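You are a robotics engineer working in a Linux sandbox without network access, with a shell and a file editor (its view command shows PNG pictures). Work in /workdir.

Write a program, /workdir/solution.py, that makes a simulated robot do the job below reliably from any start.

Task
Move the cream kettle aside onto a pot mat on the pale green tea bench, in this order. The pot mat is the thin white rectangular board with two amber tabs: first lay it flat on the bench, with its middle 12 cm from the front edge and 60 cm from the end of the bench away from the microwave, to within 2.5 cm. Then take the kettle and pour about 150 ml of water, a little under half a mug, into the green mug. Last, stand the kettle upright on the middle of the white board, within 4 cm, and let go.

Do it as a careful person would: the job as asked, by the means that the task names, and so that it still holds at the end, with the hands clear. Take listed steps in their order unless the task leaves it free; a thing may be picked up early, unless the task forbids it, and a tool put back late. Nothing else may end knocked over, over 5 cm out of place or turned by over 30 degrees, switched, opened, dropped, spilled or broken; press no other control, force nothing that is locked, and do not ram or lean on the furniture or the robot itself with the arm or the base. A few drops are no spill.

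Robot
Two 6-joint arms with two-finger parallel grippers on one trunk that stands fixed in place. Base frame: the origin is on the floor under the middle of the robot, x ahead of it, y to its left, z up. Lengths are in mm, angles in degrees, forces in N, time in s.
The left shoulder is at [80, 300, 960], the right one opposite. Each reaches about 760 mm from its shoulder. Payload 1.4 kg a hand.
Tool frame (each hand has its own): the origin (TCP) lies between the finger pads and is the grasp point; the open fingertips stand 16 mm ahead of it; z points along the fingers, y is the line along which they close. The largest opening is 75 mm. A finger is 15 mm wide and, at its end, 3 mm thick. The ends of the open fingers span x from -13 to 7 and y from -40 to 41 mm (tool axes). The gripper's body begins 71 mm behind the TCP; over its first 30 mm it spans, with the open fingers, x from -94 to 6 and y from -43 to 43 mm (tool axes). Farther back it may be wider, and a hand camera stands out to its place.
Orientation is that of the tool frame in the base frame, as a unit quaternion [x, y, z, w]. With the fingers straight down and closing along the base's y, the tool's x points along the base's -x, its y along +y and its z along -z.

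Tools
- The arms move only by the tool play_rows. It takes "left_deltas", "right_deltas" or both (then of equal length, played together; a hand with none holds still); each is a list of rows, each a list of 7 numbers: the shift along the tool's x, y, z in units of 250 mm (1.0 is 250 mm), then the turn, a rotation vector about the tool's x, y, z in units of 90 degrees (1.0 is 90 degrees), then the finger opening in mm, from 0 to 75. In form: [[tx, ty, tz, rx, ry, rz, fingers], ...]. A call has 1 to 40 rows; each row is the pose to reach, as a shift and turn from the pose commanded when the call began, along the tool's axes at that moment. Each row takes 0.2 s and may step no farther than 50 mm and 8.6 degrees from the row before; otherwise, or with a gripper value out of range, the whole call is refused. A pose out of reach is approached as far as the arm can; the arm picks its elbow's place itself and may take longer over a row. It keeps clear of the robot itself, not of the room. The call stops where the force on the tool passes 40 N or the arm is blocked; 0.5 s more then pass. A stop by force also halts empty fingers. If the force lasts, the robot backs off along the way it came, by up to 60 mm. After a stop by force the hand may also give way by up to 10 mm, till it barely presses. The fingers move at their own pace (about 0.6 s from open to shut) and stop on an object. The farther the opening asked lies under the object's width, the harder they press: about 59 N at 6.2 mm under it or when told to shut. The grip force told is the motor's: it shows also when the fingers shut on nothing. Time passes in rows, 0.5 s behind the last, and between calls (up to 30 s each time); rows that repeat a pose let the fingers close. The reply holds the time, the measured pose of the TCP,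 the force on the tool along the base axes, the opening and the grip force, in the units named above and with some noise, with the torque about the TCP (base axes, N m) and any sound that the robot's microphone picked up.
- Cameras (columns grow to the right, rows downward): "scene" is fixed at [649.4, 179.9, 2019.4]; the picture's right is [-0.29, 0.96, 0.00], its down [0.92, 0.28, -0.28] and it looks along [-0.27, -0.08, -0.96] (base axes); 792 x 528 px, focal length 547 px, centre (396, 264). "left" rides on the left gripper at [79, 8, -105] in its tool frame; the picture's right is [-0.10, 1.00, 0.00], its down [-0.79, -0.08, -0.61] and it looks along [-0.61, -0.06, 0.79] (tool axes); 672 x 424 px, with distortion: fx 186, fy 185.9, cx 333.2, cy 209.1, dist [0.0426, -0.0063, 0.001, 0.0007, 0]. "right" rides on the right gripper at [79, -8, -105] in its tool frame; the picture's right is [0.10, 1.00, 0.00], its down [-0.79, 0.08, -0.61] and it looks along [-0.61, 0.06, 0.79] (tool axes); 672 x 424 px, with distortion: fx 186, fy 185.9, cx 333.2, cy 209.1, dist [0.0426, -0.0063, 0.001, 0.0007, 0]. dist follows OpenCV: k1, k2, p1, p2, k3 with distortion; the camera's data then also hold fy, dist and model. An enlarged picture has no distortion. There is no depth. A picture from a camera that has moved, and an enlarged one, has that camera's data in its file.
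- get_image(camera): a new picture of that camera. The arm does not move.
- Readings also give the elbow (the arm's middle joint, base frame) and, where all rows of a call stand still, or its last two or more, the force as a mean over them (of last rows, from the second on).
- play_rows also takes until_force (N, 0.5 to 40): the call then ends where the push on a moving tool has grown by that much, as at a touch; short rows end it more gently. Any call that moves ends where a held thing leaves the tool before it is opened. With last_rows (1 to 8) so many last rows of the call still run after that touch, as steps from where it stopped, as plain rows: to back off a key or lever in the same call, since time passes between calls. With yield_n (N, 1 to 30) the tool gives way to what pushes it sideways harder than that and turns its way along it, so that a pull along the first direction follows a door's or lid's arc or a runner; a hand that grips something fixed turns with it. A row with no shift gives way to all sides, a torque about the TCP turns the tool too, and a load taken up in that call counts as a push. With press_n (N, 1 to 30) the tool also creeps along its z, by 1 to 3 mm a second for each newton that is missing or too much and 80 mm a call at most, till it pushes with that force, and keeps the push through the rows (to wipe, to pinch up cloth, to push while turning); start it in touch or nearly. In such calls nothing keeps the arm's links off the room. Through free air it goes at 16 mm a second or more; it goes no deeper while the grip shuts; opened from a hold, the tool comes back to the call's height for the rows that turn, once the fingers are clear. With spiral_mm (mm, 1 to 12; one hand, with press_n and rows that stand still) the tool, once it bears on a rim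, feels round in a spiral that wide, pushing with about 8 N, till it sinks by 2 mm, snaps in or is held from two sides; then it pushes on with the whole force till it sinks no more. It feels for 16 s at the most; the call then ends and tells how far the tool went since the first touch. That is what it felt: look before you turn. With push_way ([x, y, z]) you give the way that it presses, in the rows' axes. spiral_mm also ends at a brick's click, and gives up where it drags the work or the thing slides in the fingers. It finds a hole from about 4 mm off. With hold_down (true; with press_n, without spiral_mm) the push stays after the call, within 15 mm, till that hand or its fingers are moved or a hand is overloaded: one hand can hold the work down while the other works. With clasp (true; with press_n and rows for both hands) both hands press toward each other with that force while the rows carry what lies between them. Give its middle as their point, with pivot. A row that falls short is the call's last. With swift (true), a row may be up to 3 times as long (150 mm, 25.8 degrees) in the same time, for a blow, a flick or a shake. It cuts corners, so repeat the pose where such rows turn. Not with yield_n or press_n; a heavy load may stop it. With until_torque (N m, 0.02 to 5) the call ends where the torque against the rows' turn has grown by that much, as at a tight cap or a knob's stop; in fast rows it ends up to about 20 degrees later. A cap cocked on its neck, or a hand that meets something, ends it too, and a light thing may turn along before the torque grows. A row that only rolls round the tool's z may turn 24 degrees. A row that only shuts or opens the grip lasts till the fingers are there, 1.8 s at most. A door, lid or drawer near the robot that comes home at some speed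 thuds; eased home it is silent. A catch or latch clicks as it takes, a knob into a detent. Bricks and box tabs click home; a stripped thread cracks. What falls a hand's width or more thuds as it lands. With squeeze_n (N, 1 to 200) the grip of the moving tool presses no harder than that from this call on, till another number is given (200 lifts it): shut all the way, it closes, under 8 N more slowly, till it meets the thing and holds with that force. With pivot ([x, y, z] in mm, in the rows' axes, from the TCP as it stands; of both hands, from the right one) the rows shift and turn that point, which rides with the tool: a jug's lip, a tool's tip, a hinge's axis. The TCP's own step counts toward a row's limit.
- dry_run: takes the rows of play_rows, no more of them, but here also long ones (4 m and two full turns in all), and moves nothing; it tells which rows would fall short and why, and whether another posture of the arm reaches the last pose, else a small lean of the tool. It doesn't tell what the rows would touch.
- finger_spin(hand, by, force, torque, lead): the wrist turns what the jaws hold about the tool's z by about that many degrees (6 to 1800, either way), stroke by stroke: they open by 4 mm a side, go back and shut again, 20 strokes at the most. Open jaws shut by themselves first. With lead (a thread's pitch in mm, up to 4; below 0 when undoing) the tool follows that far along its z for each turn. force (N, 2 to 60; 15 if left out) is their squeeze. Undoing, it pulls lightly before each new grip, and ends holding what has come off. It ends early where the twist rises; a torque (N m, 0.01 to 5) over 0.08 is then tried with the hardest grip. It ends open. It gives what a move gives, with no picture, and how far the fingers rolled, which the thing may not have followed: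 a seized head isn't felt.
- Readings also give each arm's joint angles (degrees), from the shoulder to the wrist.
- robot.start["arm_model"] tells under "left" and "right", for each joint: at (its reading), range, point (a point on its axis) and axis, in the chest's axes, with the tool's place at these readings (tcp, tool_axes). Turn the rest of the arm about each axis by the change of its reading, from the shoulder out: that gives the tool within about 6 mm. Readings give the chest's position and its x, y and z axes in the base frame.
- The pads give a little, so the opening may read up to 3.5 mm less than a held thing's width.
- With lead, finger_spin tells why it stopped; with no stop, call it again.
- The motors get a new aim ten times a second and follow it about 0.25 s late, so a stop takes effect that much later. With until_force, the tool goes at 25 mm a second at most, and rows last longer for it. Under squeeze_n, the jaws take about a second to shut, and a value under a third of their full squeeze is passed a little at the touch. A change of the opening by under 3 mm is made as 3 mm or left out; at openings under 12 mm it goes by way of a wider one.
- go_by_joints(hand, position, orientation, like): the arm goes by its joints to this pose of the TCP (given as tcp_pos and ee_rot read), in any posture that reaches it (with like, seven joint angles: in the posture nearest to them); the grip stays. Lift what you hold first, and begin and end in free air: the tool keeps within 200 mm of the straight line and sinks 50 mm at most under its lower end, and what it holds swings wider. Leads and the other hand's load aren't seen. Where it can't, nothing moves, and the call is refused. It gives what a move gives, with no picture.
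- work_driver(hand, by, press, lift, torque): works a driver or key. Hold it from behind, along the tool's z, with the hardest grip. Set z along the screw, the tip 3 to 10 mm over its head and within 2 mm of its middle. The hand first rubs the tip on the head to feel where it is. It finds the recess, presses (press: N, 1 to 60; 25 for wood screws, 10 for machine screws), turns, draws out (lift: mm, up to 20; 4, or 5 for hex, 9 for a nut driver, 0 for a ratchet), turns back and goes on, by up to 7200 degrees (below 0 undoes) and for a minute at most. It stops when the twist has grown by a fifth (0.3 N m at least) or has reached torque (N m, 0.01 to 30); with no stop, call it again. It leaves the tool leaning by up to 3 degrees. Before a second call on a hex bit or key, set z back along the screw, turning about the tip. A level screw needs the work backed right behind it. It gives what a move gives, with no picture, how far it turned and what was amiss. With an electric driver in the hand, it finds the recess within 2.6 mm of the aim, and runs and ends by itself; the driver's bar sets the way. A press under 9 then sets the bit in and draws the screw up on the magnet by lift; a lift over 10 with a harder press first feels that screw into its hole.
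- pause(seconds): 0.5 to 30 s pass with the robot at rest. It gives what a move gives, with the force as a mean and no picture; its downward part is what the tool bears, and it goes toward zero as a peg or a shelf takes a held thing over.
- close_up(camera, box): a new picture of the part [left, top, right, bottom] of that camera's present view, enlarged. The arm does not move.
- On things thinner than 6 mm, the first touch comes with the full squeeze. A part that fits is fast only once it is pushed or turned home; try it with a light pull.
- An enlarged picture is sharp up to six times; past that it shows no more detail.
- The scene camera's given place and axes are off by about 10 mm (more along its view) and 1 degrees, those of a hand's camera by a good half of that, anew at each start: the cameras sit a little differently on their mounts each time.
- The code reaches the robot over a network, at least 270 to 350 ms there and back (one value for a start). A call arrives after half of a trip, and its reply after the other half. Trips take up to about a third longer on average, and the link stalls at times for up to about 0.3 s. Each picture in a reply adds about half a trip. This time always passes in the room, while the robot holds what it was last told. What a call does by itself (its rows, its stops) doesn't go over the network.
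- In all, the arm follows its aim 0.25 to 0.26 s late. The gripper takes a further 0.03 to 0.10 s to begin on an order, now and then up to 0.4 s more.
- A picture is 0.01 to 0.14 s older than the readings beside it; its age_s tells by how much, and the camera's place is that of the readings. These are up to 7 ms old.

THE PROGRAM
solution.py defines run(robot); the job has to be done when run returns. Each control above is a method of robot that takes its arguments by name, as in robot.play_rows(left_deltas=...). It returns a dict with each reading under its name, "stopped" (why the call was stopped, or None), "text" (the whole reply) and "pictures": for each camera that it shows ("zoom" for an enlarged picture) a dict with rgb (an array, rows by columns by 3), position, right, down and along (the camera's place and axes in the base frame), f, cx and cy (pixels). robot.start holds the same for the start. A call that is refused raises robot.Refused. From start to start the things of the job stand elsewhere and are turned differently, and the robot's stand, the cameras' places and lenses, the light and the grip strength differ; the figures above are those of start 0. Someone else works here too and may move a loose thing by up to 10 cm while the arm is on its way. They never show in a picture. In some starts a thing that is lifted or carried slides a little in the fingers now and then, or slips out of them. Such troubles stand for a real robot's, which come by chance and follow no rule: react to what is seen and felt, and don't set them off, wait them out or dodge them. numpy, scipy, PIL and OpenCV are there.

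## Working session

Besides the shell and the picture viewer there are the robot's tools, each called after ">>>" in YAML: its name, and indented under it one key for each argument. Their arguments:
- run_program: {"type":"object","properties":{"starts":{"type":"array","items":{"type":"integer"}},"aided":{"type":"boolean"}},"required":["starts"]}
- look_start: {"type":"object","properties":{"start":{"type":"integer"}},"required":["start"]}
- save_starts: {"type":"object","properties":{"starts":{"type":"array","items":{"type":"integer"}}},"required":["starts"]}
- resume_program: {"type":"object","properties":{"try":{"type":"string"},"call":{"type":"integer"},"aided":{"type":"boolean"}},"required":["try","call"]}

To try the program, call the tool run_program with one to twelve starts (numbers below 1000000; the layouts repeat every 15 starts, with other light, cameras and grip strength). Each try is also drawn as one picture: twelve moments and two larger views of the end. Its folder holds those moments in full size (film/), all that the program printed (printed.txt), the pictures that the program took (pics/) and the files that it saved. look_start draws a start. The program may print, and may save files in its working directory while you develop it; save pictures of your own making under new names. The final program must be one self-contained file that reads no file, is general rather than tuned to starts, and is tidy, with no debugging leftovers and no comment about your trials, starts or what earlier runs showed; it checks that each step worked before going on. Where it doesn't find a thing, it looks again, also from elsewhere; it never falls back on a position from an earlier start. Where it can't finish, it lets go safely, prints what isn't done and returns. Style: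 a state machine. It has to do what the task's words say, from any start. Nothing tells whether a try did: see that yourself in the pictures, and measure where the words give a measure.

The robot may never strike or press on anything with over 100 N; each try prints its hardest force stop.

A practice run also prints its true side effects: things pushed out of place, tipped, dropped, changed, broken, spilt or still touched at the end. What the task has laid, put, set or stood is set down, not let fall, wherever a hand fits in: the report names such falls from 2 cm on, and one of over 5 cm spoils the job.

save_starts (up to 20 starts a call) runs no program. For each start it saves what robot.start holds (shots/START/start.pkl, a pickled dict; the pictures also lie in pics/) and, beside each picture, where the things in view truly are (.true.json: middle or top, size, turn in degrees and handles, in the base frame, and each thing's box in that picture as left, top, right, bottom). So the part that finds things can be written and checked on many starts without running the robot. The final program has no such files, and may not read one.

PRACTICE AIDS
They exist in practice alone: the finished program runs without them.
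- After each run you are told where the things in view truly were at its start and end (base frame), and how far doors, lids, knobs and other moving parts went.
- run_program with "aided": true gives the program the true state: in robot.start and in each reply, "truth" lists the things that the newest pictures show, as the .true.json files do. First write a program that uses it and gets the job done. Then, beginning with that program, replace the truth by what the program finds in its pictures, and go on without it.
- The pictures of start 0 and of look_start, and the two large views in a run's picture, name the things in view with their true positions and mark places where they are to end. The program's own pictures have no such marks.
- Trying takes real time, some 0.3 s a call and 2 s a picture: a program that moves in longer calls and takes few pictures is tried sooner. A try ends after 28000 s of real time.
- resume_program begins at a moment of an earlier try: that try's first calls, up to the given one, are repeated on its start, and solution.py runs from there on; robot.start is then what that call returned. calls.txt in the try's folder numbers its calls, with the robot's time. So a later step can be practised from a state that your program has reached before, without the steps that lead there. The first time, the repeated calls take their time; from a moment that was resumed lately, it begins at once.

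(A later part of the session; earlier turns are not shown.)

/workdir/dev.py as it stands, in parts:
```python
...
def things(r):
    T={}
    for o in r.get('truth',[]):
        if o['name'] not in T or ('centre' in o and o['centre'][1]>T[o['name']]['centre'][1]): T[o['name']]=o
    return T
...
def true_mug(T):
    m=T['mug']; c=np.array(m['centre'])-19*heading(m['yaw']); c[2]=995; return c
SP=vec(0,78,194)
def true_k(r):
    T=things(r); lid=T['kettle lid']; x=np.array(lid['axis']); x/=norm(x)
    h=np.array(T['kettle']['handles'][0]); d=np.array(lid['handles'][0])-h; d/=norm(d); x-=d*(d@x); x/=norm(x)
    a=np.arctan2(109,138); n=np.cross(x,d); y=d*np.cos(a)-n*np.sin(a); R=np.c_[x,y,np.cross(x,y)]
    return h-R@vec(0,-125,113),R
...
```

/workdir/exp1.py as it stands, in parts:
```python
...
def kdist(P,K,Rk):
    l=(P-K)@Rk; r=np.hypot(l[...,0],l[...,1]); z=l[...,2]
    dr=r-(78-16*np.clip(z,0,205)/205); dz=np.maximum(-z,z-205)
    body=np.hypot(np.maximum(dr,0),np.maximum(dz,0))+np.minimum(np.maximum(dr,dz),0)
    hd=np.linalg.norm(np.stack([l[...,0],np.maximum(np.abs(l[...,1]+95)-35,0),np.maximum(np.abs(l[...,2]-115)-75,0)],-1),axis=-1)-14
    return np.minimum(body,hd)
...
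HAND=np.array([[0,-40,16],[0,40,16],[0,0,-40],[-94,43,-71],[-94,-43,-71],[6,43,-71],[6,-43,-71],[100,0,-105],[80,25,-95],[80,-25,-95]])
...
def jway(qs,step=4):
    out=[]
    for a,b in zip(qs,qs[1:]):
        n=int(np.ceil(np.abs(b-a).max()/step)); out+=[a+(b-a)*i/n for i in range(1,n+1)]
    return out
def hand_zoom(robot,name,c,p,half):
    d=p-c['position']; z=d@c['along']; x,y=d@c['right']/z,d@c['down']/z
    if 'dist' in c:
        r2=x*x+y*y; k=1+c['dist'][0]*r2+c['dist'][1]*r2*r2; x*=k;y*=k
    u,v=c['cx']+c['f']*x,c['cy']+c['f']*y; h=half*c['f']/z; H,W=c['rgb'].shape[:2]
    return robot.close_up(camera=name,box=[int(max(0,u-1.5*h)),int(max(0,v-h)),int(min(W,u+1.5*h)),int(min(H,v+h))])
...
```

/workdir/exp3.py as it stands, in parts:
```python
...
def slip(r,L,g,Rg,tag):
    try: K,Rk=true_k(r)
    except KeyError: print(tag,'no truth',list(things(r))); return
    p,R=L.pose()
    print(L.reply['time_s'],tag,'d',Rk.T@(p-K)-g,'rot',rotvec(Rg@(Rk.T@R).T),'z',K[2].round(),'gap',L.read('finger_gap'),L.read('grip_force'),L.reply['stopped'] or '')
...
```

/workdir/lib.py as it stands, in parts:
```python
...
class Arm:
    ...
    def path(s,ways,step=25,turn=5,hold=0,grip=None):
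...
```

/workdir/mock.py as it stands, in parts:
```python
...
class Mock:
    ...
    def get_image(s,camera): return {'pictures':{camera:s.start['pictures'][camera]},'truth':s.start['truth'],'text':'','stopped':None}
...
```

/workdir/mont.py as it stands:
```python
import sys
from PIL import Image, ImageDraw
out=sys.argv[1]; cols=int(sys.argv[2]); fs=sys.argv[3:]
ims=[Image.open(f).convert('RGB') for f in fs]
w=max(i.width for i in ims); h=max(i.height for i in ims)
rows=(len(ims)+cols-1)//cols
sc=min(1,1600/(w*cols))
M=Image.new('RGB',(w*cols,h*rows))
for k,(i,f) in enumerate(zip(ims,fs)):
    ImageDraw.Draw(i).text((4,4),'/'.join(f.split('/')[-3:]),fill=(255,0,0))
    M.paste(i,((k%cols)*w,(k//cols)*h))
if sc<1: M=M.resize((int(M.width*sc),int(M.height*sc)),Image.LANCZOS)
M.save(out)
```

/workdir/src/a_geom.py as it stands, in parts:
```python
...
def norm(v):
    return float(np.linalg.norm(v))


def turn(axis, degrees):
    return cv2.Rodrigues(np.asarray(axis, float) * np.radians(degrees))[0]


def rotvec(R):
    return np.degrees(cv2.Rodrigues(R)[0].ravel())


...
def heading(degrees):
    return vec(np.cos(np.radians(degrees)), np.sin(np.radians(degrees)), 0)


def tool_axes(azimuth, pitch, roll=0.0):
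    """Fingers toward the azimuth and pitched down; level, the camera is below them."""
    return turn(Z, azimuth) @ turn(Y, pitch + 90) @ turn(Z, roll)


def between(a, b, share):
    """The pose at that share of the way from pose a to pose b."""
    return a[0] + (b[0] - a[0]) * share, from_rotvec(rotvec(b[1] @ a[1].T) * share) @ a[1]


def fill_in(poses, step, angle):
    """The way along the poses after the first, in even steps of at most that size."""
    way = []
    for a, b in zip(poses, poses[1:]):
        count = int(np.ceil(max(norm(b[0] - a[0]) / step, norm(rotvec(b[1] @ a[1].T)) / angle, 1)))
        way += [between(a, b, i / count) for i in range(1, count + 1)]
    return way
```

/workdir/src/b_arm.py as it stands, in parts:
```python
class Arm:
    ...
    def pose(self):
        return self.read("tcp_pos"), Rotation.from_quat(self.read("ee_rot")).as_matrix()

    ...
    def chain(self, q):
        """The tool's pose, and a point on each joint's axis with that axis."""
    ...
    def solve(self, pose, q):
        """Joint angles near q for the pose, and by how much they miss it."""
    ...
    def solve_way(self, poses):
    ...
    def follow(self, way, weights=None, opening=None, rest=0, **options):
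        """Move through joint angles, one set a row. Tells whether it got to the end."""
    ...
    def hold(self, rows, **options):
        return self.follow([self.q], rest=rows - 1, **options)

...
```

>>> run_program:
  starts: [13,3,4,6]
  aided: true

```text
start 13: the program ran to its end; ended at 35 s after 14 calls; force stops 0; side effects: kettle tipped; kettle is still touched; kettle doesn't lie flat; picture: runs/016_start13/film.png
truly, at the start (base frame, mm): place mat blank middle [472.0, -237.0, 902.0], turned -90.0 degrees; tea bench top [608.0, 100.0, 900.0], turned -90.0 degrees; kettle middle [688.0, 87.0, 1014.0], turned -90.0 degrees; mug middle [447.0, 234.0, 947.0], turned 135.0 degrees; microwave power dial middle [438.0, 417.0, 1094.0], turned to 180.0 degrees (shut 0.0, open 180.0); teaspoon middle [417.0, -520.0, 907.0], turned -90.0 degrees; kitchen scale tare button middle [489.0, -555.0, 919.0], slid to -0.0 (shut 0.0, open 2.0); tea bench first drawer middle [511.0, 430.0, 797.0], slid to 0.0 (shut 0.0, open 320.0); kitchen scale middle [575.0, -500.0, 909.0], turned -90.0 degrees; microwave door middle [466.0, 646.0, 1041.0], turned to 0.0 degrees (shut 0.0, open 100.0); kettle switch middle [591.0, 63.0, 938.0], turned to 0.0 degrees (shut 0.0, open 14.0); tea bench second drawer middle [511.0, -230.0, 797.0], slid to 0.0 (shut 0.0, open 320.0); toaster browning dial middle [587.0, -230.0, 938.0], turned to 100.0 degrees (shut 0.0, open 250.0); kettle lid middle [689.0, 115.0, 1115.0], turned to -0.0 degrees (shut 0.0, open 82.0); kettle base middle [688.0, 118.0, 911.0], turned -90.0 degrees
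truly, at the end (base frame, mm): place mat blank middle [472.0, -237.0, 902.0], turned -90.0 degrees; tea bench top [608.0, 100.0, 900.0], turned -90.0 degrees; kettle middle [325.0, 129.0, 1096.0], turned -153.0 degrees; mug middle [447.0, 234.0, 947.0], turned 135.0 degrees; kettle lid middle [413.0, 181.0, 1117.0], turned to -0.0 degrees (shut 0.0, open 82.0); kettle switch middle [209.0, 172.0, 1081.0], turned to -0.0 degrees (shut 0.0, open 14.0); teaspoon middle [417.0, -520.0, 907.0], turned -90.0 degrees; kitchen scale tare button middle [489.0, -555.0, 919.0], slid to -0.0 (shut 0.0, open 2.0); microwave power dial middle [438.0, 417.0, 1094.0], turned to 180.0 degrees (shut 0.0, open 180.0); kitchen scale middle [575.0, -500.0, 909.0], turned -90.0 degrees; microwave timer dial middle [438.0, 417.0, 997.0], turned to 0.0 degrees (shut 0.0, open 300.0); tea bench second drawer middle [511.0, -230.0, 797.0], slid to 0.0 (shut 0.0, open 320.0); toaster browning dial middle [587.0, -230.0, 938.0], turned to 100.0 degrees (shut 0.0, open 250.0)
truly, parts that move: microwave power dial turns from 0 (shut) to 180 (open) degrees: 180 at the start, 180 to 180 on the way, 180 at the end; kitchen scale tare button slides from 0 (shut) to 2 (open) mm: -0 at the start, -0 to -0 on the way, -0 at the end; tea bench first drawer slides from 0 (shut) to 320 (open) mm: 0 at the start, 0 to 0 on the way, 0 at the end; microwave door turns from 0 (shut) to 100 (open) degrees: 0 at the start, 0 to 0 on the way, 0 at the end; kettle switch turns from 0 (shut) to 14 (open) degrees: 0 at the start, 0 to 0 on the way, -0 at the end; tea bench second drawer slides from 0 (shut) to 320 (open) mm: 0 at the start, 0 to 0 on the way, 0 at the end; toaster browning dial turns from 0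 (shut) to 250 (open) degrees: 100 at the start, 100 to 100 on the way, 100 at the end; kettle lid turns from 0 (shut) to 82 (open) degrees: -0 at the start, -0 to -0 on the way, -0 at the end
20.4 carried -58 d [-4.7  5.  15.4] rot [ 0.7  0.4 -1. ] z 981.0 gap 22.8 58.1 
22.1 55 d [-4.5  4.6 16. ] rot [ 1.3  0.4 -1.3] z 1004.0 gap 22.8 57.8 
23.8 65 d [-4.6  3.3 17.4] rot [ 1.6  0.4 -1.3] z 1021.0 gap 22.8 58.1 
25.5 55 d [-3.9  3.5 14.7] rot [ 1.4  0.2 -1.2] z 1003.0 gap 22.8 58.0 
27.2 45 d [-4.6  4.5 14.4] rot [ 1.6  0.5 -0.8] z 999.0 gap 22.8 57.5 
28.9 35 d [-4.8  5.1 14.4] rot [ 1.6  0.5 -0.9] z 988.0 gap 22.8 58.1 
30.9 45 d [-4.4  4.6 15.1] rot [ 1.4  0.6 -1.3] z 994.0 gap 22.8 58.7 
32.6 55 d [-4.2  4.3 16. ] rot [ 1.5  0.5 -1.3] z 1003.0 gap 22.8 58.0 
34.3 65 d [-3.6  3.6 17.2] rot [ 1.7  0.4 -1.7] z 1024.0 gap 22.8 58.4

start 3: the program ran to its end; ended at 34 s after 14 calls; force stops 0; side effects: kettle tipped; kettle is still touched; kettle doesn't lie flat; picture: runs/016_start3/film.png
truly, at the start (base frame, mm): place mat blank middle [436.0, -195.0, 902.0], turned -90.0 degrees; tea bench top [608.0, 100.0, 900.0], turned -90.0 degrees; kettle middle [688.0, 87.0, 1014.0], turned -90.0 degrees; mug middle [488.0, 242.0, 947.0], turned -6.0 degrees; microwave timer dial middle [438.0, 417.0, 997.0], turned to 0.0 degrees (shut 0.0, open 300.0); microwave power dial middle [438.0, 417.0, 1094.0], turned to 180.0 degrees (shut 0.0, open 180.0); teaspoon middle [370.0, -461.0, 907.0], turned -90.0 degrees; kitchen scale tare button middle [442.0, -496.0, 919.0], slid to -0.0 (shut 0.0, open 2.0); kitchen scale middle [528.0, -441.0, 909.0], turned -90.0 degrees; tea bench first drawer middle [511.0, 430.0, 797.0], slid to 0.0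 (shut 0.0, open 320.0); microwave door middle [466.0, 646.0, 1041.0], turned to 0.0 degrees (shut 0.0, open 100.0); kettle switch middle [591.0, 63.0, 938.0], turned to 0.0 degrees (shut 0.0, open 14.0); tea bench second drawer middle [511.0, -230.0, 797.0], slid to 0.0 (shut 0.0, open 320.0); toaster browning dial middle [540.0, -171.0, 938.0], turned to 100.0 degrees (shut 0.0, open 250.0); kettle lid middle [689.0, 115.0, 1115.0], turned to -0.0 degrees (shut 0.0, open 82.0); kettle base middle [688.0, 118.0, 911.0], turned -90.0 degrees
truly, at the end (base frame, mm): place mat blank middle [436.0, -195.0, 902.0], turned -90.0 degrees; tea bench top [608.0, 100.0, 900.0], turned -90.0 degrees; kettle middle [326.0, 137.0, 1100.0], turned -152.0 degrees; mug middle [488.0, 242.0, 947.0], turned -6.0 degrees; kettle lid middle [412.0, 190.0, 1124.0], turned to -0.0 degrees (shut 0.0, open 82.0); kettle switch middle [209.0, 178.0, 1081.0], turned to -0.0 degrees (shut 0.0, open 14.0); teaspoon middle [370.0, -461.0, 907.0], turned -90.0 degrees; kitchen scale tare button middle [442.0, -496.0, 919.0], slid to -0.0 (shut 0.0, open 2.0); microwave power dial middle [438.0, 417.0, 1094.0], turned to 180.0 degrees (shut 0.0, open 180.0); kitchen scale middle [528.0, -441.0, 909.0], turned -90.0 degrees; microwave timer dial middle [438.0, 417.0, 997.0], turned to 0.0 degrees (shut 0.0, open 300.0); tea bench second drawer middle [511.0, -230.0, 797.0], slid to 0.0 (shut 0.0, open 320.0); toaster browning dial middle [540.0, -171.0, 938.0], turned to 100.0 degrees (shut 0.0, open 250.0); toaster cancel button middle [543.0, -111.0, 938.0], slid to -0.0 (shut 0.0, open 2.0)
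truly, parts that move: microwave timer dial turns from 0 (shut) to 300 (open) degrees: 0 at the start, 0 to 0 on the way, 0 at the end; microwave power dial turns from 0 (shut) to 180 (open) degrees: 180 at the start, 180 to 180 on the way, 180 at the end; kitchen scale tare button slides from 0 (shut) to 2 (open) mm: -0 at the start, -0 to -0 on the way, -0 at the end; tea bench first drawer slides from 0 (shut) to 320 (open) mm: 0 at the start, 0 to 0 on the way, 0 at the end; microwave door turns from 0 (shut) to 100 (open) degrees: 0 at the start, 0 to 0 on the way, 0 at the end; kettle switch turns from 0 (shut) to 14 (open) degrees: 0 at the start, 0 to 0 on the way, -0 at the end; tea bench second drawer slides from 0 (shut) to 320 (open) mm: 0 at the start, 0 to 0 on the way, 0 at the end; toaster browning dial turns from 0 (shut) to 250 (open) degrees: 100 at the start, 100 to 100 on the way, 100 at the end
20.0 carried -54 d [-4.1 17.5 23.3] rot [ 1.4  1.3 -2.6] z 983.0 gap 22.9 56.1 
21.7 55 d [-3.3 15.9 26.8] rot [ 2.2  2.  -2.7] z 1005.0 gap 22.7 56.1 
23.3 65 d [-2.6 14.6 30.2] rot [ 3.1  2.4 -2.4] z 1023.0 gap 22.7 55.8 
25.0 55 d [-2.6 15.7 25.7] rot [ 2.8  1.7 -2.5] z 1008.0 gap 22.7 56.5 
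26.7 45 d [-3.7 17.  22.1] rot [ 2.2  1.  -2.4] z 1001.0 gap 22.7 55.5 
28.3 35 d [-4.5 16.6 20.1] rot [ 1.6  1.1 -2.3] z 989.0 gap 22.7 56.3 
30.0 45 d [-4.1 16.9 23.8] rot [ 1.8  1.3 -2.3] z 994.0 gap 22.7 55.7 
31.6 55 d [-3.9 15.4 26.8] rot [ 2.3  2.1 -2.4] z 1005.0 gap 22.7 55.4 
33.3 65 d [-2.6 14.2 30.1] rot [ 2.8  2.1 -2.6] z 1024.0 gap 22.7 55.5

start 4: the program ran to its end; ended at 36 s after 14 calls; force stops 0; side effects: kettle tipped; kettle is still touched; kettle doesn't lie flat; picture: runs/016_start4/film.png
truly, at the start (base frame, mm): place mat blank middle [389.0, -240.0, 902.0], turned -90.0 degrees; tea bench top [608.0, 100.0, 900.0], turned -90.0 degrees; kettle middle [688.0, 87.0, 1014.0], turned -90.0 degrees; mug middle [418.0, 216.0, 947.0], turned 9.0 degrees; microwave timer dial middle [438.0, 417.0, 997.0], turned to 0.0 degrees (shut 0.0, open 300.0); microwave power dial middle [438.0, 417.0, 1094.0], turned to 180.0 degrees (shut 0.0, open 180.0); teaspoon middle [370.0, -546.0, 907.0], turned -90.0 degrees; kitchen scale middle [528.0, -526.0, 909.0], turned -90.0 degrees; tea bench first drawer middle [511.0, 430.0, 797.0], slid to 0.0 (shut 0.0, open 320.0); toaster browning dial middle [540.0, -256.0, 938.0], turned to 100.0 degrees (shut 0.0, open 250.0); kettle switch middle [591.0, 63.0, 938.0], turned to 0.0 degrees (shut 0.0, open 14.0); microwave door middle [466.0, 646.0, 1041.0], turned to 0.0 degrees (shut 0.0, open 100.0); toaster cancel button middle [543.0, -196.0, 938.0], slid to -0.0 (shut 0.0, open 2.0); tea bench second drawer middle [511.0, -230.0, 797.0], slid to 0.0 (shut 0.0, open 320.0); kitchen door lever middle [-31.0, 563.0, 1021.0], turned to -0.0 degrees (shut 0.0, open 40.0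); kettle lid middle [689.0, 115.0, 1115.0], turned to -0.0 degrees (shut 0.0, open 82.0)
truly, at the end (base frame, mm): place mat blank middle [389.0, -240.0, 902.0], turned -90.0 degrees; tea bench top [608.0, 100.0, 900.0], turned -90.0 degrees; kettle middle [261.0, 145.0, 1190.0], turned -179.0 degrees; mug middle [418.0, 216.0, 947.0], turned 9.0 degrees; kettle lid middle [350.0, 188.0, 1224.0], turned to -0.0 degrees (shut 0.0, open 82.0); kettle switch middle [159.0, 200.0, 1142.0], turned to -0.0 degrees (shut 0.0, open 14.0); teaspoon middle [370.0, -546.0, 907.0], turned -90.0 degrees; kitchen scale middle [528.0, -526.0, 909.0], turned -90.0 degrees; toaster browning dial middle [540.0, -256.0, 938.0], turned to 100.0 degrees (shut 0.0, open 250.0); microwave power dial middle [438.0, 417.0, 1094.0], turned to 180.0 degrees (shut 0.0, open 180.0); tea bench second drawer middle [511.0, -230.0, 797.0], slid to 0.0 (shut 0.0, open 320.0); microwave timer dial middle [438.0, 417.0, 997.0], turned to 0.0 degrees (shut 0.0, open 300.0)
truly, parts that move: microwave timer dial turns from 0 (shut) to 300 (open) degrees: 0 at the start, 0 to 0 on the way, 0 at the end; microwave power dial turns from 0 (shut) to 180 (open) degrees: 180 at the start, 180 to 180 on the way, 180 at the end; tea bench first drawer slides from 0 (shut) to 320 (open) mm: 0 at the start, 0 to 0 on the way, 0 at the end; toaster browning dial turns from 0 (shut) to 250 (open) degrees: 100 at the start, 100 to 100 on the way, 100 at the end; kettle switch turns from 0 (shut) to 14 (open) degrees: 0 at the start, 0 to 0 on the way, -0 at the end; microwave door turns from 0 (shut) to 100 (open) degrees: 0 at the start, 0 to 0 on the way, 0 at the end; toaster cancel button slides from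 0 (shut) to 2 (open) mm: -0 at the start, -0 to -0 on the way, -0 at the end; tea bench second drawer slides from 0 (shut) to 320 (open) mm: 0 at the start, 0 to 0 on the way, 0 at the end
20.6 carried -58 d [ 1.3 -7.4  0.7] rot [-1.4  1.2  1.6] z 986.0 gap 21.8 59.3 
22.4 55 d [ 0.7 -8.1 -1.9] rot [-1.4  0.2  1.4] z 1005.0 gap 21.8 59.6 
24.0 65 d [ 1.6 -8.1 -4. ] rot [-1.1  0.1  1.4] z 1024.0 gap 21.8 59.1 
25.6 55 d [ 5.7 -8.3 -0.7] rot [-0.9  1.1 -0. ] z 1006.0 gap 21.2 58.8 
27.2 45 d [ 5.3 -8.2  2.8] rot [-0.9  1.3 -0.1] z 998.0 gap 21.2 59.6 
29.4 35 d [ 4.7 -8.1  3.9] rot [-0.4  1.6  0.2] z 911.0 gap 21.2 58.9 stopped in row 4 (left hand): the arm was blocked; the commanded pose is now the measured one
32.0 45 d [ 7.3 -5.9  6.6] rot [-1.3  5.1 -0.6] z 1092.0 gap 21.2 59.3 
33.6 55 d [ 7.9 -6.7  3.4] rot [-1.1  4.8 -0.6] z 1101.0 gap 21.2 59.1 
35.2 65 d [ 8.1 -7.4  0.6] rot [-1.2  4.7 -0.3] z 1110.0 gap 21.2 58.9

start 6: the program ran to its end; ended at 33 s after 14 calls; force stops 0; side effects: kettle tipped; kettle is still touched; kettle doesn't lie flat; picture: runs/016_start6/film.png
truly, at the start (base frame, mm): place mat blank middle [424.0, -221.0, 902.0], turned -90.0 degrees; tea bench top [608.0, 100.0, 900.0], turned -90.0 degrees; kettle middle [688.0, 87.0, 1014.0], turned -90.0 degrees; mug middle [481.0, 261.0, 947.0], turned 175.0 degrees; microwave timer dial middle [438.0, 417.0, 997.0], turned to 0.0 degrees (shut 0.0, open 300.0); microwave power dial middle [438.0, 417.0, 1094.0], turned to 180.0 degrees (shut 0.0, open 180.0); teaspoon middle [345.0, -520.0, 907.0], turned -90.0 degrees; kitchen scale tare button middle [417.0, -555.0, 919.0], slid to -0.0 (shut 0.0, open 2.0); kitchen scale middle [503.0, -500.0,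 909.0], turned -90.0 degrees; tea bench first drawer middle [511.0, 430.0, 797.0], slid to 0.0 (shut 0.0, open 320.0); toaster browning dial middle [515.0, -230.0, 938.0], turned to 100.0 degrees (shut 0.0, open 250.0); microwave door middle [466.0, 646.0, 1041.0], turned to 0.0 degrees (shut 0.0, open 100.0); kettle switch middle [591.0, 63.0, 938.0], turned to 0.0 degrees (shut 0.0, open 14.0); toaster cancel button middle [518.0, -170.0, 938.0], slid to -0.0 (shut 0.0, open 2.0); kitchen door lever middle [-31.0, 563.0, 1021.0], turned to -0.0 degrees (shut 0.0, open 40.0); tea bench second drawer middle [511.0, -230.0, 797.0], slid to 0.0 (shut 0.0, open 320.0)
truly, at the end (base frame, mm): place mat blank middle [424.0, -221.0, 902.0], turned -90.0 degrees; tea bench top [608.0, 100.0, 900.0], turned -90.0 degrees; kettle middle [385.0, 175.0, 1092.0], turned -140.0 degrees; mug middle [481.0, 261.0, 947.0], turned 175.0 degrees; kettle lid middle [466.0, 239.0, 1104.0], turned to -0.0 degrees (shut 0.0, open 82.0); kettle switch middle [262.0, 200.0, 1086.0], turned to -0.0 degrees (shut 0.0, open 14.0); teaspoon middle [345.0, -520.0, 907.0], turned -90.0 degrees; kitchen scale tare button middle [417.0, -555.0, 919.0], slid to -0.0 (shut 0.0, open 2.0); microwave power dial middle [438.0, 417.0, 1094.0], turned to 180.0 degrees (shut 0.0, open 180.0); kitchen scale middle [503.0, -500.0, 909.0], turned -90.0 degrees; microwave timer dial middle [438.0, 417.0, 997.0], turned to 0.0 degrees (shut 0.0, open 300.0); toaster browning dial middle [515.0, -230.0, 938.0], turned to 100.0 degrees (shut 0.0, open 250.0); kettle base middle [688.0, 118.0, 911.0], turned -90.0 degrees; tea bench second drawer middle [511.0, -230.0, 797.0], slid to 0.0 (shut 0.0, open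 320.0)
truly, parts that move: microwave timer dial turns from 0 (shut) to 300 (open) degrees: 0 at the start, 0 to 0 on the way, 0 at the end; microwave power dial turns from 0 (shut) to 180 (open) degrees: 180 at the start, 180 to 180 on the way, 180 at the end; kitchen scale tare button slides from 0 (shut) to 2 (open) mm: -0 at the start, -0 to -0 on the way, -0 at the end; tea bench first drawer slides from 0 (shut) to 320 (open) mm: 0 at the start, 0 to 0 on the way, 0 at the end; toaster browning dial turns from 0 (shut) to 250 (open) degrees: 100 at the start, 100 to 100 on the way, 100 at the end; microwave door turns from 0 (shut) to 100 (open) degrees: 0 at the start, 0 to 0 on the way, 0 at the end; kettle switch turns from 0 (shut) to 14 (open) degrees: 0 at the start, 0 to 0 on the way, -0 at the end; toaster cancel button slides from 0 (shut) to 2 (open) mm: -0 at the start, -0 to -0 on the way, -0 at the end
19.6 carried -52 d [ 2.7 -8.  -2.7] rot [-2.4 -0.2  1.3] z 985.0 gap 21.8 58.2 
21.2 55 d [ 2.9 -9.  -5.1] rot [-2.2 -0.2  1.2] z 1008.0 gap 21.8 57.9 
22.8 65 d [ 2.3 -8.6 -6.4] rot [-1.9 -0.4  1.3] z 1025.0 gap 21.8 58.1 
24.5 55 d [ 3.  -9.3 -6. ] rot [-2.2 -0.4  1.3] z 1009.0 gap 21.8 57.3 
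26.1 45 d [ 3.9 -9.8 -4.1] rot [-2.1 -0.2  1.3] z 1003.0 gap 21.8 57.8 
27.7 35 d [ 3.2 -9.  -1.2] rot [-2.1  0.3  1.4] z 993.0 gap 21.8 57.9 
29.3 45 d [ 2.9 -8.5 -3. ] rot [-2.   0.5  1.1] z 1001.0 gap 21.8 58.0 
30.9 55 d [ 3.4 -8.6 -5. ] rot [-2. -0.  1.] z 1008.0 gap 21.8 57.8 
32.5 65 d [ 3.3 -8.7 -6.5] rot [-2.  -0.3  1.3] z 1025.0 gap 21.8 57.6
```

```bash
cd /workdir; python3 mont.py tmp/m.png 2 runs/002_start13/pics/001_zoom.png runs/003_start13/pics/006_zoom.png runs/003_start13/pics/015_zoom.png runs/010_start13/pics/012_zoom.png
```

```text
(no output)
```

View /workdir/tmp/m.png

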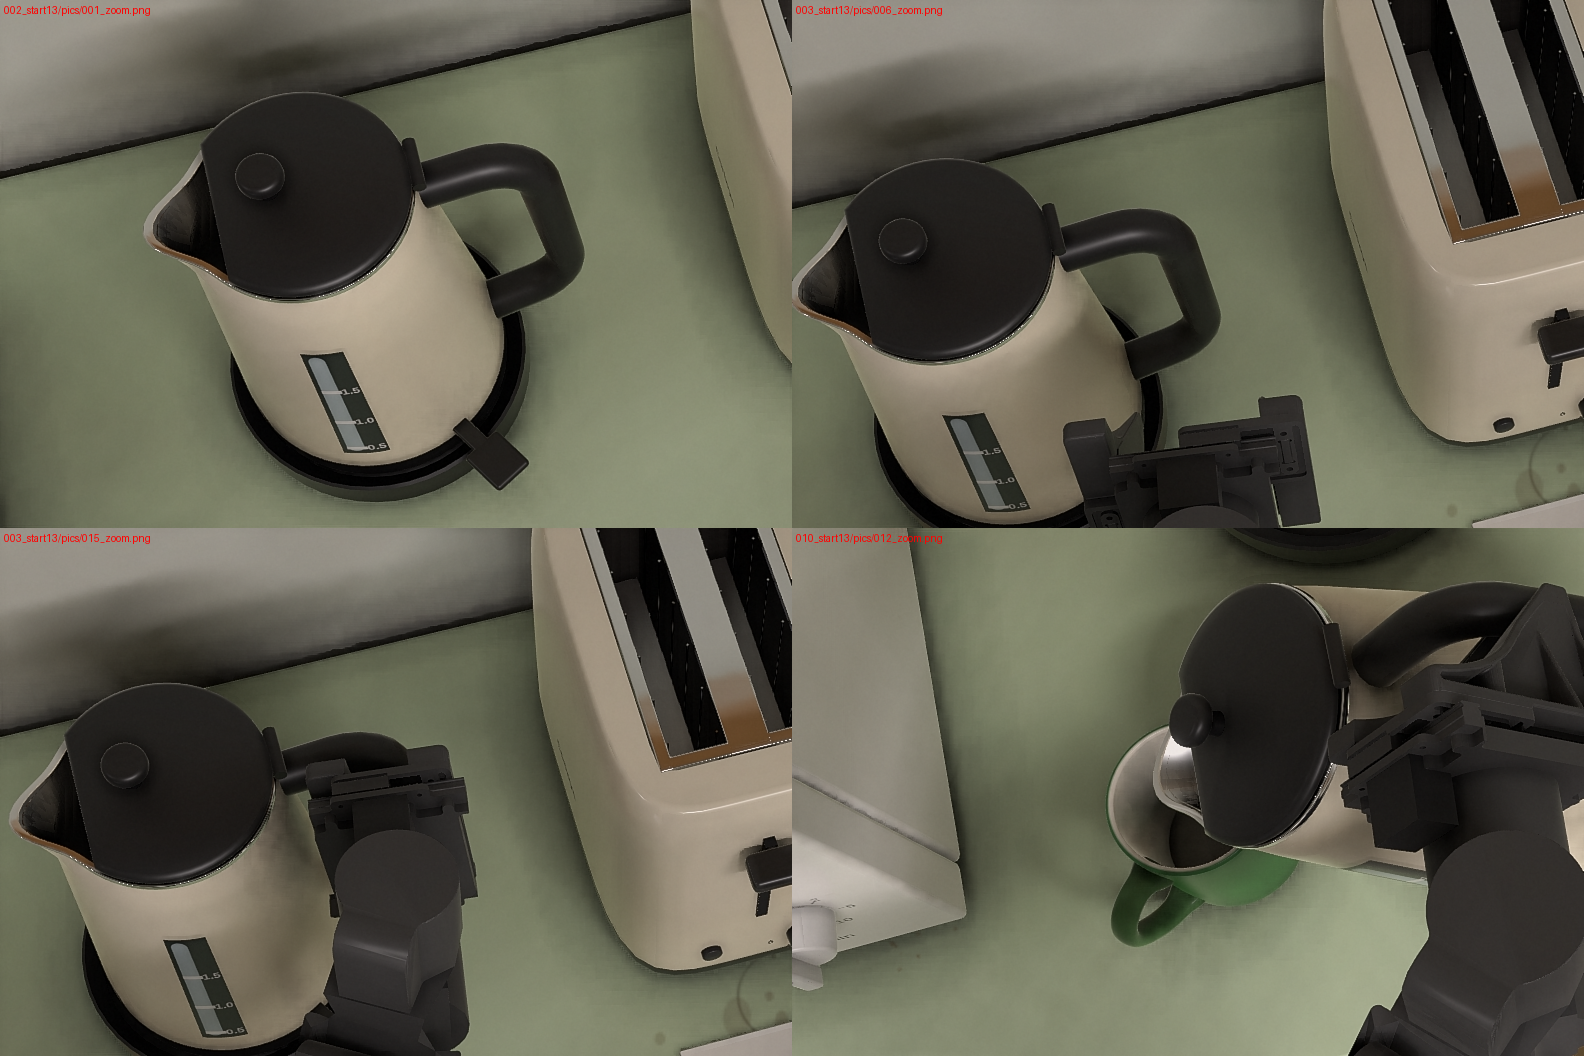

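```bash
cd /workdir; cat > exp5.py <<'E'
import sys; sys.path.insert(0,'/workdir')
from dev import *
from exp1 import kdist,HAND,cam,cr,cd,ca,jway,hand_zoom
from exp3 import slip
import pickle
DEPTH=4; UP=6
def kpose(mug,psi,th,back=5,left=0,up=0):
    Rk=turn(Z,psi)@turn(X,-th); z=max(1017,928+194*np.cos(np.radians(th)))+up
    return vec(*mug[:2],z)-heading(psi+90)*back-heading(psi)*left-Rk@SP,Rk
def viewpoint(Rr,mug,psi,full=False):
    poses=[kpose(mug,psi,50,40,30,50),kpose(mug,psi,60),kpose(mug,psi,88)]
    K,Rk=kpose(mug,psi,62)
    see=np.r_[[mug+[0,0,-30]],K+np.array([[0,78,194],[60,0,195],[0,-60,195],[0,0,222],[0,70,90],[70,0,90]])@Rk.T]
    def ev(q,full=False):
        (a,B),P,A=Rr.chain(q); c=a+B@cam
        pts=np.r_[a+HAND@B.T,[P[2]+(P[3]-P[2])*t for t in (0,.3,.6,1)],P[4:5]]
        rad=np.r_[np.zeros(len(HAND)),np.full(5,45)]
        clr=min((kdist(pts,K,Rk)-rad).min() for K,Rk in poses)
        low=(pts[:,2]-rad).min()
        m=(see-c)@B; zz=np.maximum(m@ca,1); u,v=m@cr/zz,m@cd/zz
        hid=np.clip(np.minimum(np.minimum(.25+.85*(v+.1),.75)-np.abs(u-.05),v+.2),0,1)
        out=np.maximum(0,np.abs(u)-np.r_[1.25,[1.5]*6])+np.maximum(0,np.abs(v)-np.r_[.8,[.95]*6])
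        d=c-mug; el=np.degrees(np.arctan2(d[2],np.hypot(*d[:2]))); az=np.degrees(np.arctan2(d[1],d[0]))
        off=az-(psi-90)
        if full: return f'el {el:.0f} off {off:.0f} dist {norm(d):.0f} clr {clr:.0f} low {low:.0f} u {u} v {v} hid {hid.sum():.2f} out {out.sum():.2f}'
        return -(min(el,58)+min(off,80)*.25-max(0,65-clr)-max(0,1120-low)-60*(hid.sum()+out.sum())-.01*norm(d))
    q=differential_evolution(ev,[(10,90),(0,100),(20,120),(-80,80),(15,165),(-110,110)],popsize=10,maxiter=60,seed=1,polish=False).x
    print('!! view',q,ev(q,True))
    return q
def run(robot):
    s=robot.start; T=things(s)
    L=Arm(robot,'left'); Rr=Arm(robot,'right')
    h0=np.array(T['kettle']['handles'][0]); K0=h0+[0,125,-113]
    mug=true_mug(T); sc=s['pictures']['scene']
    R=tool_axes(0,5,-4)
    h=h0+[0,7,UP]+R[:,2]*DEPTH
    L.go((vec(330,260,1080),tool_axes(-10,65)),(vec(420,h[1]+110,1130),tool_axes(-20,30)),(h-190*R[:,2]+[0,30,20],R),opening=62)
    r=robot.get_image(camera='left'); hand_zoom(robot,'left',r['pictures']['left'],K0+[0,-30,100],150)
    L.go((h-90*R[:,2],R)); robot.get_image(camera='left')
    L.go((h,R),step=12)
    L.hold(5,opening=0); robot.get_image(camera='left')
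    g,Rg=L.pose(); g=g-K0
    def tool(k): return k[0]+k[1]@g,k[1]@Rg
    L.load_at=Rg.T@(vec(0,0,60)-g)
    for psi in range(-20,-90,-2):
        q=np.array([0,-20,120,0,40,60.])
        for _ in range(3): q,e=L.solve(tool(kpose(mug,psi,80)),q)
        if q[4]<24: break
    L.follow([L.q]*3,weights=np.linspace(2,7,3))
    I=np.eye(3); end=kpose(mug,psi,50,40,30,50)
    mid=between((K0,I),end,.5); mid[0][2]=1055
    ks=fill_in([(K0,I),(K0+[-8,0,24],I)],5,5)+fill_in([(K0+[-8,0,24],I),(K0+[-65,0,95],I)],14,5)+fill_in([(K0+[-65,0,95],I),mid,end],19,3.5)
    way=L.solve_way([tool(k) for k in ks])
    W=np.minimum(13.5,9+1.5*np.arange(len(way)))
    ok=L.follow(way,weights=W); slip(L.reply,L,g,Rg,f'carried {psi}')
    if not ok: return
    robot.get_image(camera='left')
    qv=viewpoint(Rr,mug,psi); via=qv.copy(); via[0]=-10
    Rr.follow(jway([Rr.q,vec(-36,-10,85,70,80,-50),via,qv],5),opening=0)
    r=robot.get_image(camera='right'); rc=r['pictures']['right']
    log=[]
    def pic(name,c,p,half,tag):
        r=hand_zoom(robot,name,c,p,half); log.append(dict(tag=tag,cam=name,t=L.reply['time_s'],k=true_k(L.reply),tool=L.pose(),mug=true_mug(things(L.reply)))); pickle.dump(log,open('log.pkl','wb'))
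    pic('right',rc,mug,70,'empty')
    def regrip():
        nonlocal g,Rg
        K,Rk=true_k(L.reply); p,R=L.pose(); g,Rg=Rk.T@(p-K),Rk.T@R
    def info(tag):
        K,Rk=true_k(L.reply); print(L.reply['time_s'],tag,'tilt %.1f'%np.degrees(np.arccos(Rk[2,2])),'lip',turn(Z,-psi)@(K+Rk@SP-mug),'err',L.pose()[0]-L.aim[0],'dR',turn(Z,-psi)@rotvec(L.pose()[1]@L.aim[1].T),[l for l in L.reply['text'].split('\n') if 'heard' in l or 'stopped' in l])
    regrip(); L.go(tool(kpose(mug,psi,62,up=10))); info('ready'); regrip()
    pic('right',rc,mug+[0,0,70]-60*heading(psi+90),150,'ready'); pic('scene',sc,mug+[0,0,70]-60*heading(psi+90),150,'ready')
    for th in (72,76,79,82,84,86):
        L.go(tool(kpose(mug,psi,th-9)),step=20,angle=4)
        L.go(tool(kpose(mug,psi,th)),angle=2,rest=2); info(th)
        pic('right',rc,mug+[0,0,20],80,f'pour{th}')
        L.go(tool(kpose(mug,psi,th-14)),angle=5,rest=1)
        L.go(tool(kpose(mug,psi,60,20,70)),step=20,angle=4); info('look')
        pic('right',rc,mug+[0,0,-20],60,f'look{th}'); pic('scene',sc,mug,60,f'look{th}')
    robot.get_image(camera='left')
E
python3 mock.py exp5.py 0 1 2 4 8 11 13;  cp exp5.py solution.py
```

```text
0 mock time 34.4 ['!! view [  45.8   38.6   40.6    0.3   30.3 -108.8] el 57 off 49 dist 431 clr 68 low 1121 u [1.2 1.1 1.3 0.7 0.9 1.1 1.3] v [ 0.2  0.1  0.1  0.1 -0.   0.5  0.7] hid 0.00 out 0.00']Traceback (most recent call last):
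  File "/workdir/mock.py", line 26, in <module>
    with contextlib.redirect_stdout(b): runpy.run_path(sys.argv[1])['run'](m)
                                        ~~~~~~~~~~~~~~~~~~~~~~~~~~~~~~~~~~^^^
  File "exp5.py", line 70, in run
    regrip(); L.go(tool(kpose(mug,psi,62,up=10))); info('ready'); regrip()
              ~~~~^^^^^^^^^^^^^^^^^^^^^^^^^^^^^^^
  File "/workdir/src/b_arm.py", line 79, in go
    return self.follow(self.solve_way(fill_in([self.aim, *poses], step, angle)), **options)
                       ~~~~~~~~~~~~~~^^^^^^^^^^^^^^^^^^^^^^^^^^^^^^^^^^^^^^^^^^
  File "/workdir/src/b_arm.py", line 73, in solve_way
    raise Trouble(f"the {self.side} arm does not reach {np.round(pose[0])}")
dev.Trouble: the left arm does not reach [ 255.  264. 1198.]
```

```bash
cd /workdir && ls && cat src/a_geom.py src/b_arm.py && cat dev.py
```

```text
__pycache__
dev.py
exp1.py
exp2.py
exp3.py
exp4.py
exp5.py
lib.py
log.pkl
mock.py
mont.py
pics
runs
shots
solution.py
src
start0
tmp
import cv2
import numpy as np
from scipy import ndimage
from scipy.optimize import differential_evolution, least_squares
from scipy.spatial.transform import Rotation

X, Y, Z = np.eye(3)


class Trouble(Exception):
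    """A step that cannot be finished."""


def vec(*values):
    return np.array(values, float)


def norm(v):
    return float(np.linalg.norm(v))


def turn(axis, degrees):
    return cv2.Rodrigues(np.asarray(axis, float) * np.radians(degrees))[0]


def rotvec(R):
    return np.degrees(cv2.Rodrigues(R)[0].ravel())


def from_rotvec(degrees):
    return turn(degrees, 1.0)


def heading(degrees):
    return vec(np.cos(np.radians(degrees)), np.sin(np.radians(degrees)), 0)


def tool_axes(azimuth, pitch, roll=0.0):
    """Fingers toward the azimuth and pitched down; level, the camera is below them."""
    return turn(Z, azimuth) @ turn(Y, pitch + 90) @ turn(Z, roll)


def between(a, b, share):
    """The pose at that share of the way from pose a to pose b."""
    return a[0] + (b[0] - a[0]) * share, from_rotvec(rotvec(b[1] @ a[1].T) * share) @ a[1]


def fill_in(poses, step, angle):
    """The way along the poses after the first, in even steps of at most that size."""
    way = []
    for a, b in zip(poses, poses[1:]):
        count = int(np.ceil(max(norm(b[0] - a[0]) / step, norm(rotvec(b[1] @ a[1].T)) / angle, 1)))
        way += [between(a, b, i / count) for i in range(1, count + 1)]
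    return way
class Arm:
    """One arm. Its joints are soft, so each aim is led by what load and friction take."""

    STIFFNESS = np.radians([80, 80, 80, 10, 10, 10])   # N m a degree
    FRICTION = vec(0.3, 0.7, 0.7, 0.7, 0.6, 0.5)       # degrees that a joint trails
    MOST_LEAD = 112                                    # mm; beyond it a resting arm counts as blocked
    USED = [0, 1, 3, 4, 5, 6]

    def __init__(self, robot, side):
        self.robot, self.side, self.reply = robot, side, robot.start
        model, chest = robot.start["arm_model"][side], vec(*robot.start["chest position"])
        self.zero = np.array(model["at"])[self.USED]
        self.limits = np.array(model["range"])[self.USED] + [1.0, -1.0]
        self.limits[2, 0] = 18
        self.points = np.array(model["point"])[self.USED] + chest
        self.axes = np.array([np.array(model["axis"][i]) / norm(model["axis"][i]) for i in self.USED])
        self.tool = np.array(model["tcp"]) + chest, Rotation.from_matrix(np.array(model["tool_axes"]).T).as_matrix()
        self.opening = 75.0
        self.weight, self.load_at = 0.0, np.zeros(3)
        self.start_afresh()

    def start_afresh(self):
        """Take the measured pose as the commanded one, as the robot does after a stop."""
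        self.command = self.pose()
        self.aim = self.pose()
        self.q = self.joints()
        self.drag, self.trim = np.zeros(6), np.zeros(6)

    def read(self, name):
        return np.array(self.reply[f"{self.side}_{name}"], float)

    def pose(self):
        return self.read("tcp_pos"), Rotation.from_quat(self.read("ee_rot")).as_matrix()

    def joints(self):
        return self.read("joint angles")[self.USED]

    def chain(self, q):
        """The tool's pose, and a point on each joint's axis with that axis."""
        R, t, points, axes = np.eye(3), np.zeros(3), [], []
        for point, axis, angle in zip(self.points, self.axes, q - self.zero):
            points.append(R @ point + t)
            axes.append(R @ axis)
            R = R @ turn(axis, angle)
            t = points[-1] - R @ point
        return (R @ self.tool[0] + t, R @ self.tool[1]), np.array(points), np.array(axes)

    def solve(self, pose, q):
        """Joint angles near q for the pose, and by how much they miss it."""
        for _ in range(40):
            (p, R), points, axes = self.chain(q)
            miss = np.r_[pose[0] - p, 200 * np.radians(rotvec(pose[1] @ R.T))]
            if norm(miss) < 0.05:
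                break
            J = np.c_[np.cross(axes, p - points), 200 * axes]
            change = np.degrees(np.linalg.solve(J @ J.T + 25 * np.eye(6), J @ miss))
            q = np.clip(q + change * min(1, 15 / np.abs(change).max()), *self.limits.T)
        return q, norm(miss)

    def sag(self, q, weight):
        """How far each joint gives under the load."""
        (p, R), points, axes = self.chain(q)
        return np.cross(axes, p + R @ self.load_at - points)[:, 2] * -weight / 1000 / self.STIFFNESS

    def lead(self, q, weight):
        return norm(self.chain(q - self.sag(q, weight))[0][0] - self.chain(q)[0][0])

    def solve_way(self, poses):
        q, way = self.q, []
        for pose in poses:
            q, miss = self.solve(pose, q)
            if miss > 8:
                raise Trouble(f"the {self.side} arm does not reach {np.round(pose[0])}")
            way.append(q)
        return way

    def go(self, *poses, step=25, angle=5, **options):
        """Move along straight lines through the poses."""
        return self.follow(self.solve_way(fill_in([self.aim, *poses], step, angle)), **options)

    def follow(self, way, weights=None, opening=None, rest=0, **options):
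        """Move through joint angles, one set a row. Tells whether it got to the end."""
        if opening is not None:
            self.opening = float(opening)
        weights = np.full(len(way), self.weight) if weights is None else weights
        aims = [self.command]
        for q, weight in zip(way, weights):
            self.drag = np.clip(self.drag + 3 * (q - self.q), -self.FRICTION, self.FRICTION)
            self.q, self.weight = q, weight
            led = q - self.sag(q, weight) + self.drag + self.trim
            aims.append(self.chain(np.clip(led, *self.limits.T))[0])
        self.aim = self.chain(self.q)[0]
        rows = fill_in(aims, 48, 8.2) + aims[-1:] * rest
        return all(self.play(rows[i:i + 40], **options) for i in range(0, len(rows), 40))

    def play(self, poses, **options):
        p, R = self.command
        rows = [[*(R.T @ (a - p) / 250), *(rotvec(R.T @ B) / 90), self.opening] for a, B in poses]
        self.reply = self.robot.play_rows(**{f"{self.side}_deltas": np.array(rows).tolist()}, **options)
        self.command = poses[-1]
        if self.reply["stopped"] or "out of reach" in self.reply["text"]:
            self.start_afresh()
            return False
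        return True

    def hold(self, rows, **options):
        return self.follow([self.q], rest=rows - 1, **options)

    def settle(self, within=2.5, rounds=3):
        """Work off what the readings still differ from the aim."""
        for _ in range(rounds):
            if norm(self.pose()[0] - self.aim[0]) < within and norm(rotvec(self.pose()[1] @ self.aim[1].T)) < 0.4 * within:
                break
            short = self.q - self.joints()
            self.drag = np.clip(self.drag + 2 * short, -self.FRICTION, self.FRICTION)
            self.trim = self.trim + 0.7 * short
            self.hold(1)
import glob,os
np_print=None
for f in sorted(glob.glob('/workdir/src/[a-y]_*.py')): exec(compile(open(f).read(),f,'exec'))
np.set_printoptions(precision=1,suppress=True,linewidth=200)
def things(r):
    T={}
    for o in r.get('truth',[]):
        if o['name'] not in T or ('centre' in o and o['centre'][1]>T[o['name']]['centre'][1]): T[o['name']]=o
    return T
def show(a,tag=''):
    p,R=a.pose(); r=a.reply
    extra=[l for l in r['text'].split('\n') if not l.startswith(('left_','right_','chest','time_s','left joints','right joints'))]
    print(f"[{tag}] t={r['time_s']} p={p} err={p-a.aim[0]} dR={rotvec(R@a.aim[1].T)} F={a.read('force')} gap={a.read('finger_gap')} lead={norm(p-a.command[0]):.0f} q={a.joints()} dq={a.joints()-a.q} trim={a.trim} {extra or ''}")
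def kt(r):
    T=things(r); k=T.get('kettle')
    if k: print('      kettle',k['centre'],'yaw',k['yaw'],'tilt',k['tilt'],'h',k['handles'][0],'lid',T.get('kettle lid',{}).get('centre'),T.get('kettle lid',{}).get('handles'),T.get('kettle lid',{}).get('axis'))
def true_mug(T):
    m=T['mug']; c=np.array(m['centre'])-19*heading(m['yaw']); c[2]=995; return c
SP=vec(0,78,194)
def true_k(r):
    T=things(r); lid=T['kettle lid']; x=np.array(lid['axis']); x/=norm(x)
    h=np.array(T['kettle']['handles'][0]); d=np.array(lid['handles'][0])-h; d/=norm(d); x-=d*(d@x); x/=norm(x)
    a=np.arctan2(109,138); n=np.cross(x,d); y=d*np.cos(a)-n*np.sin(a); R=np.c_[x,y,np.cross(x,y)]
    return h-R@vec(0,-125,113),R
import sys
def quiet_end():
    print('\n'*3+' '*1500)
```

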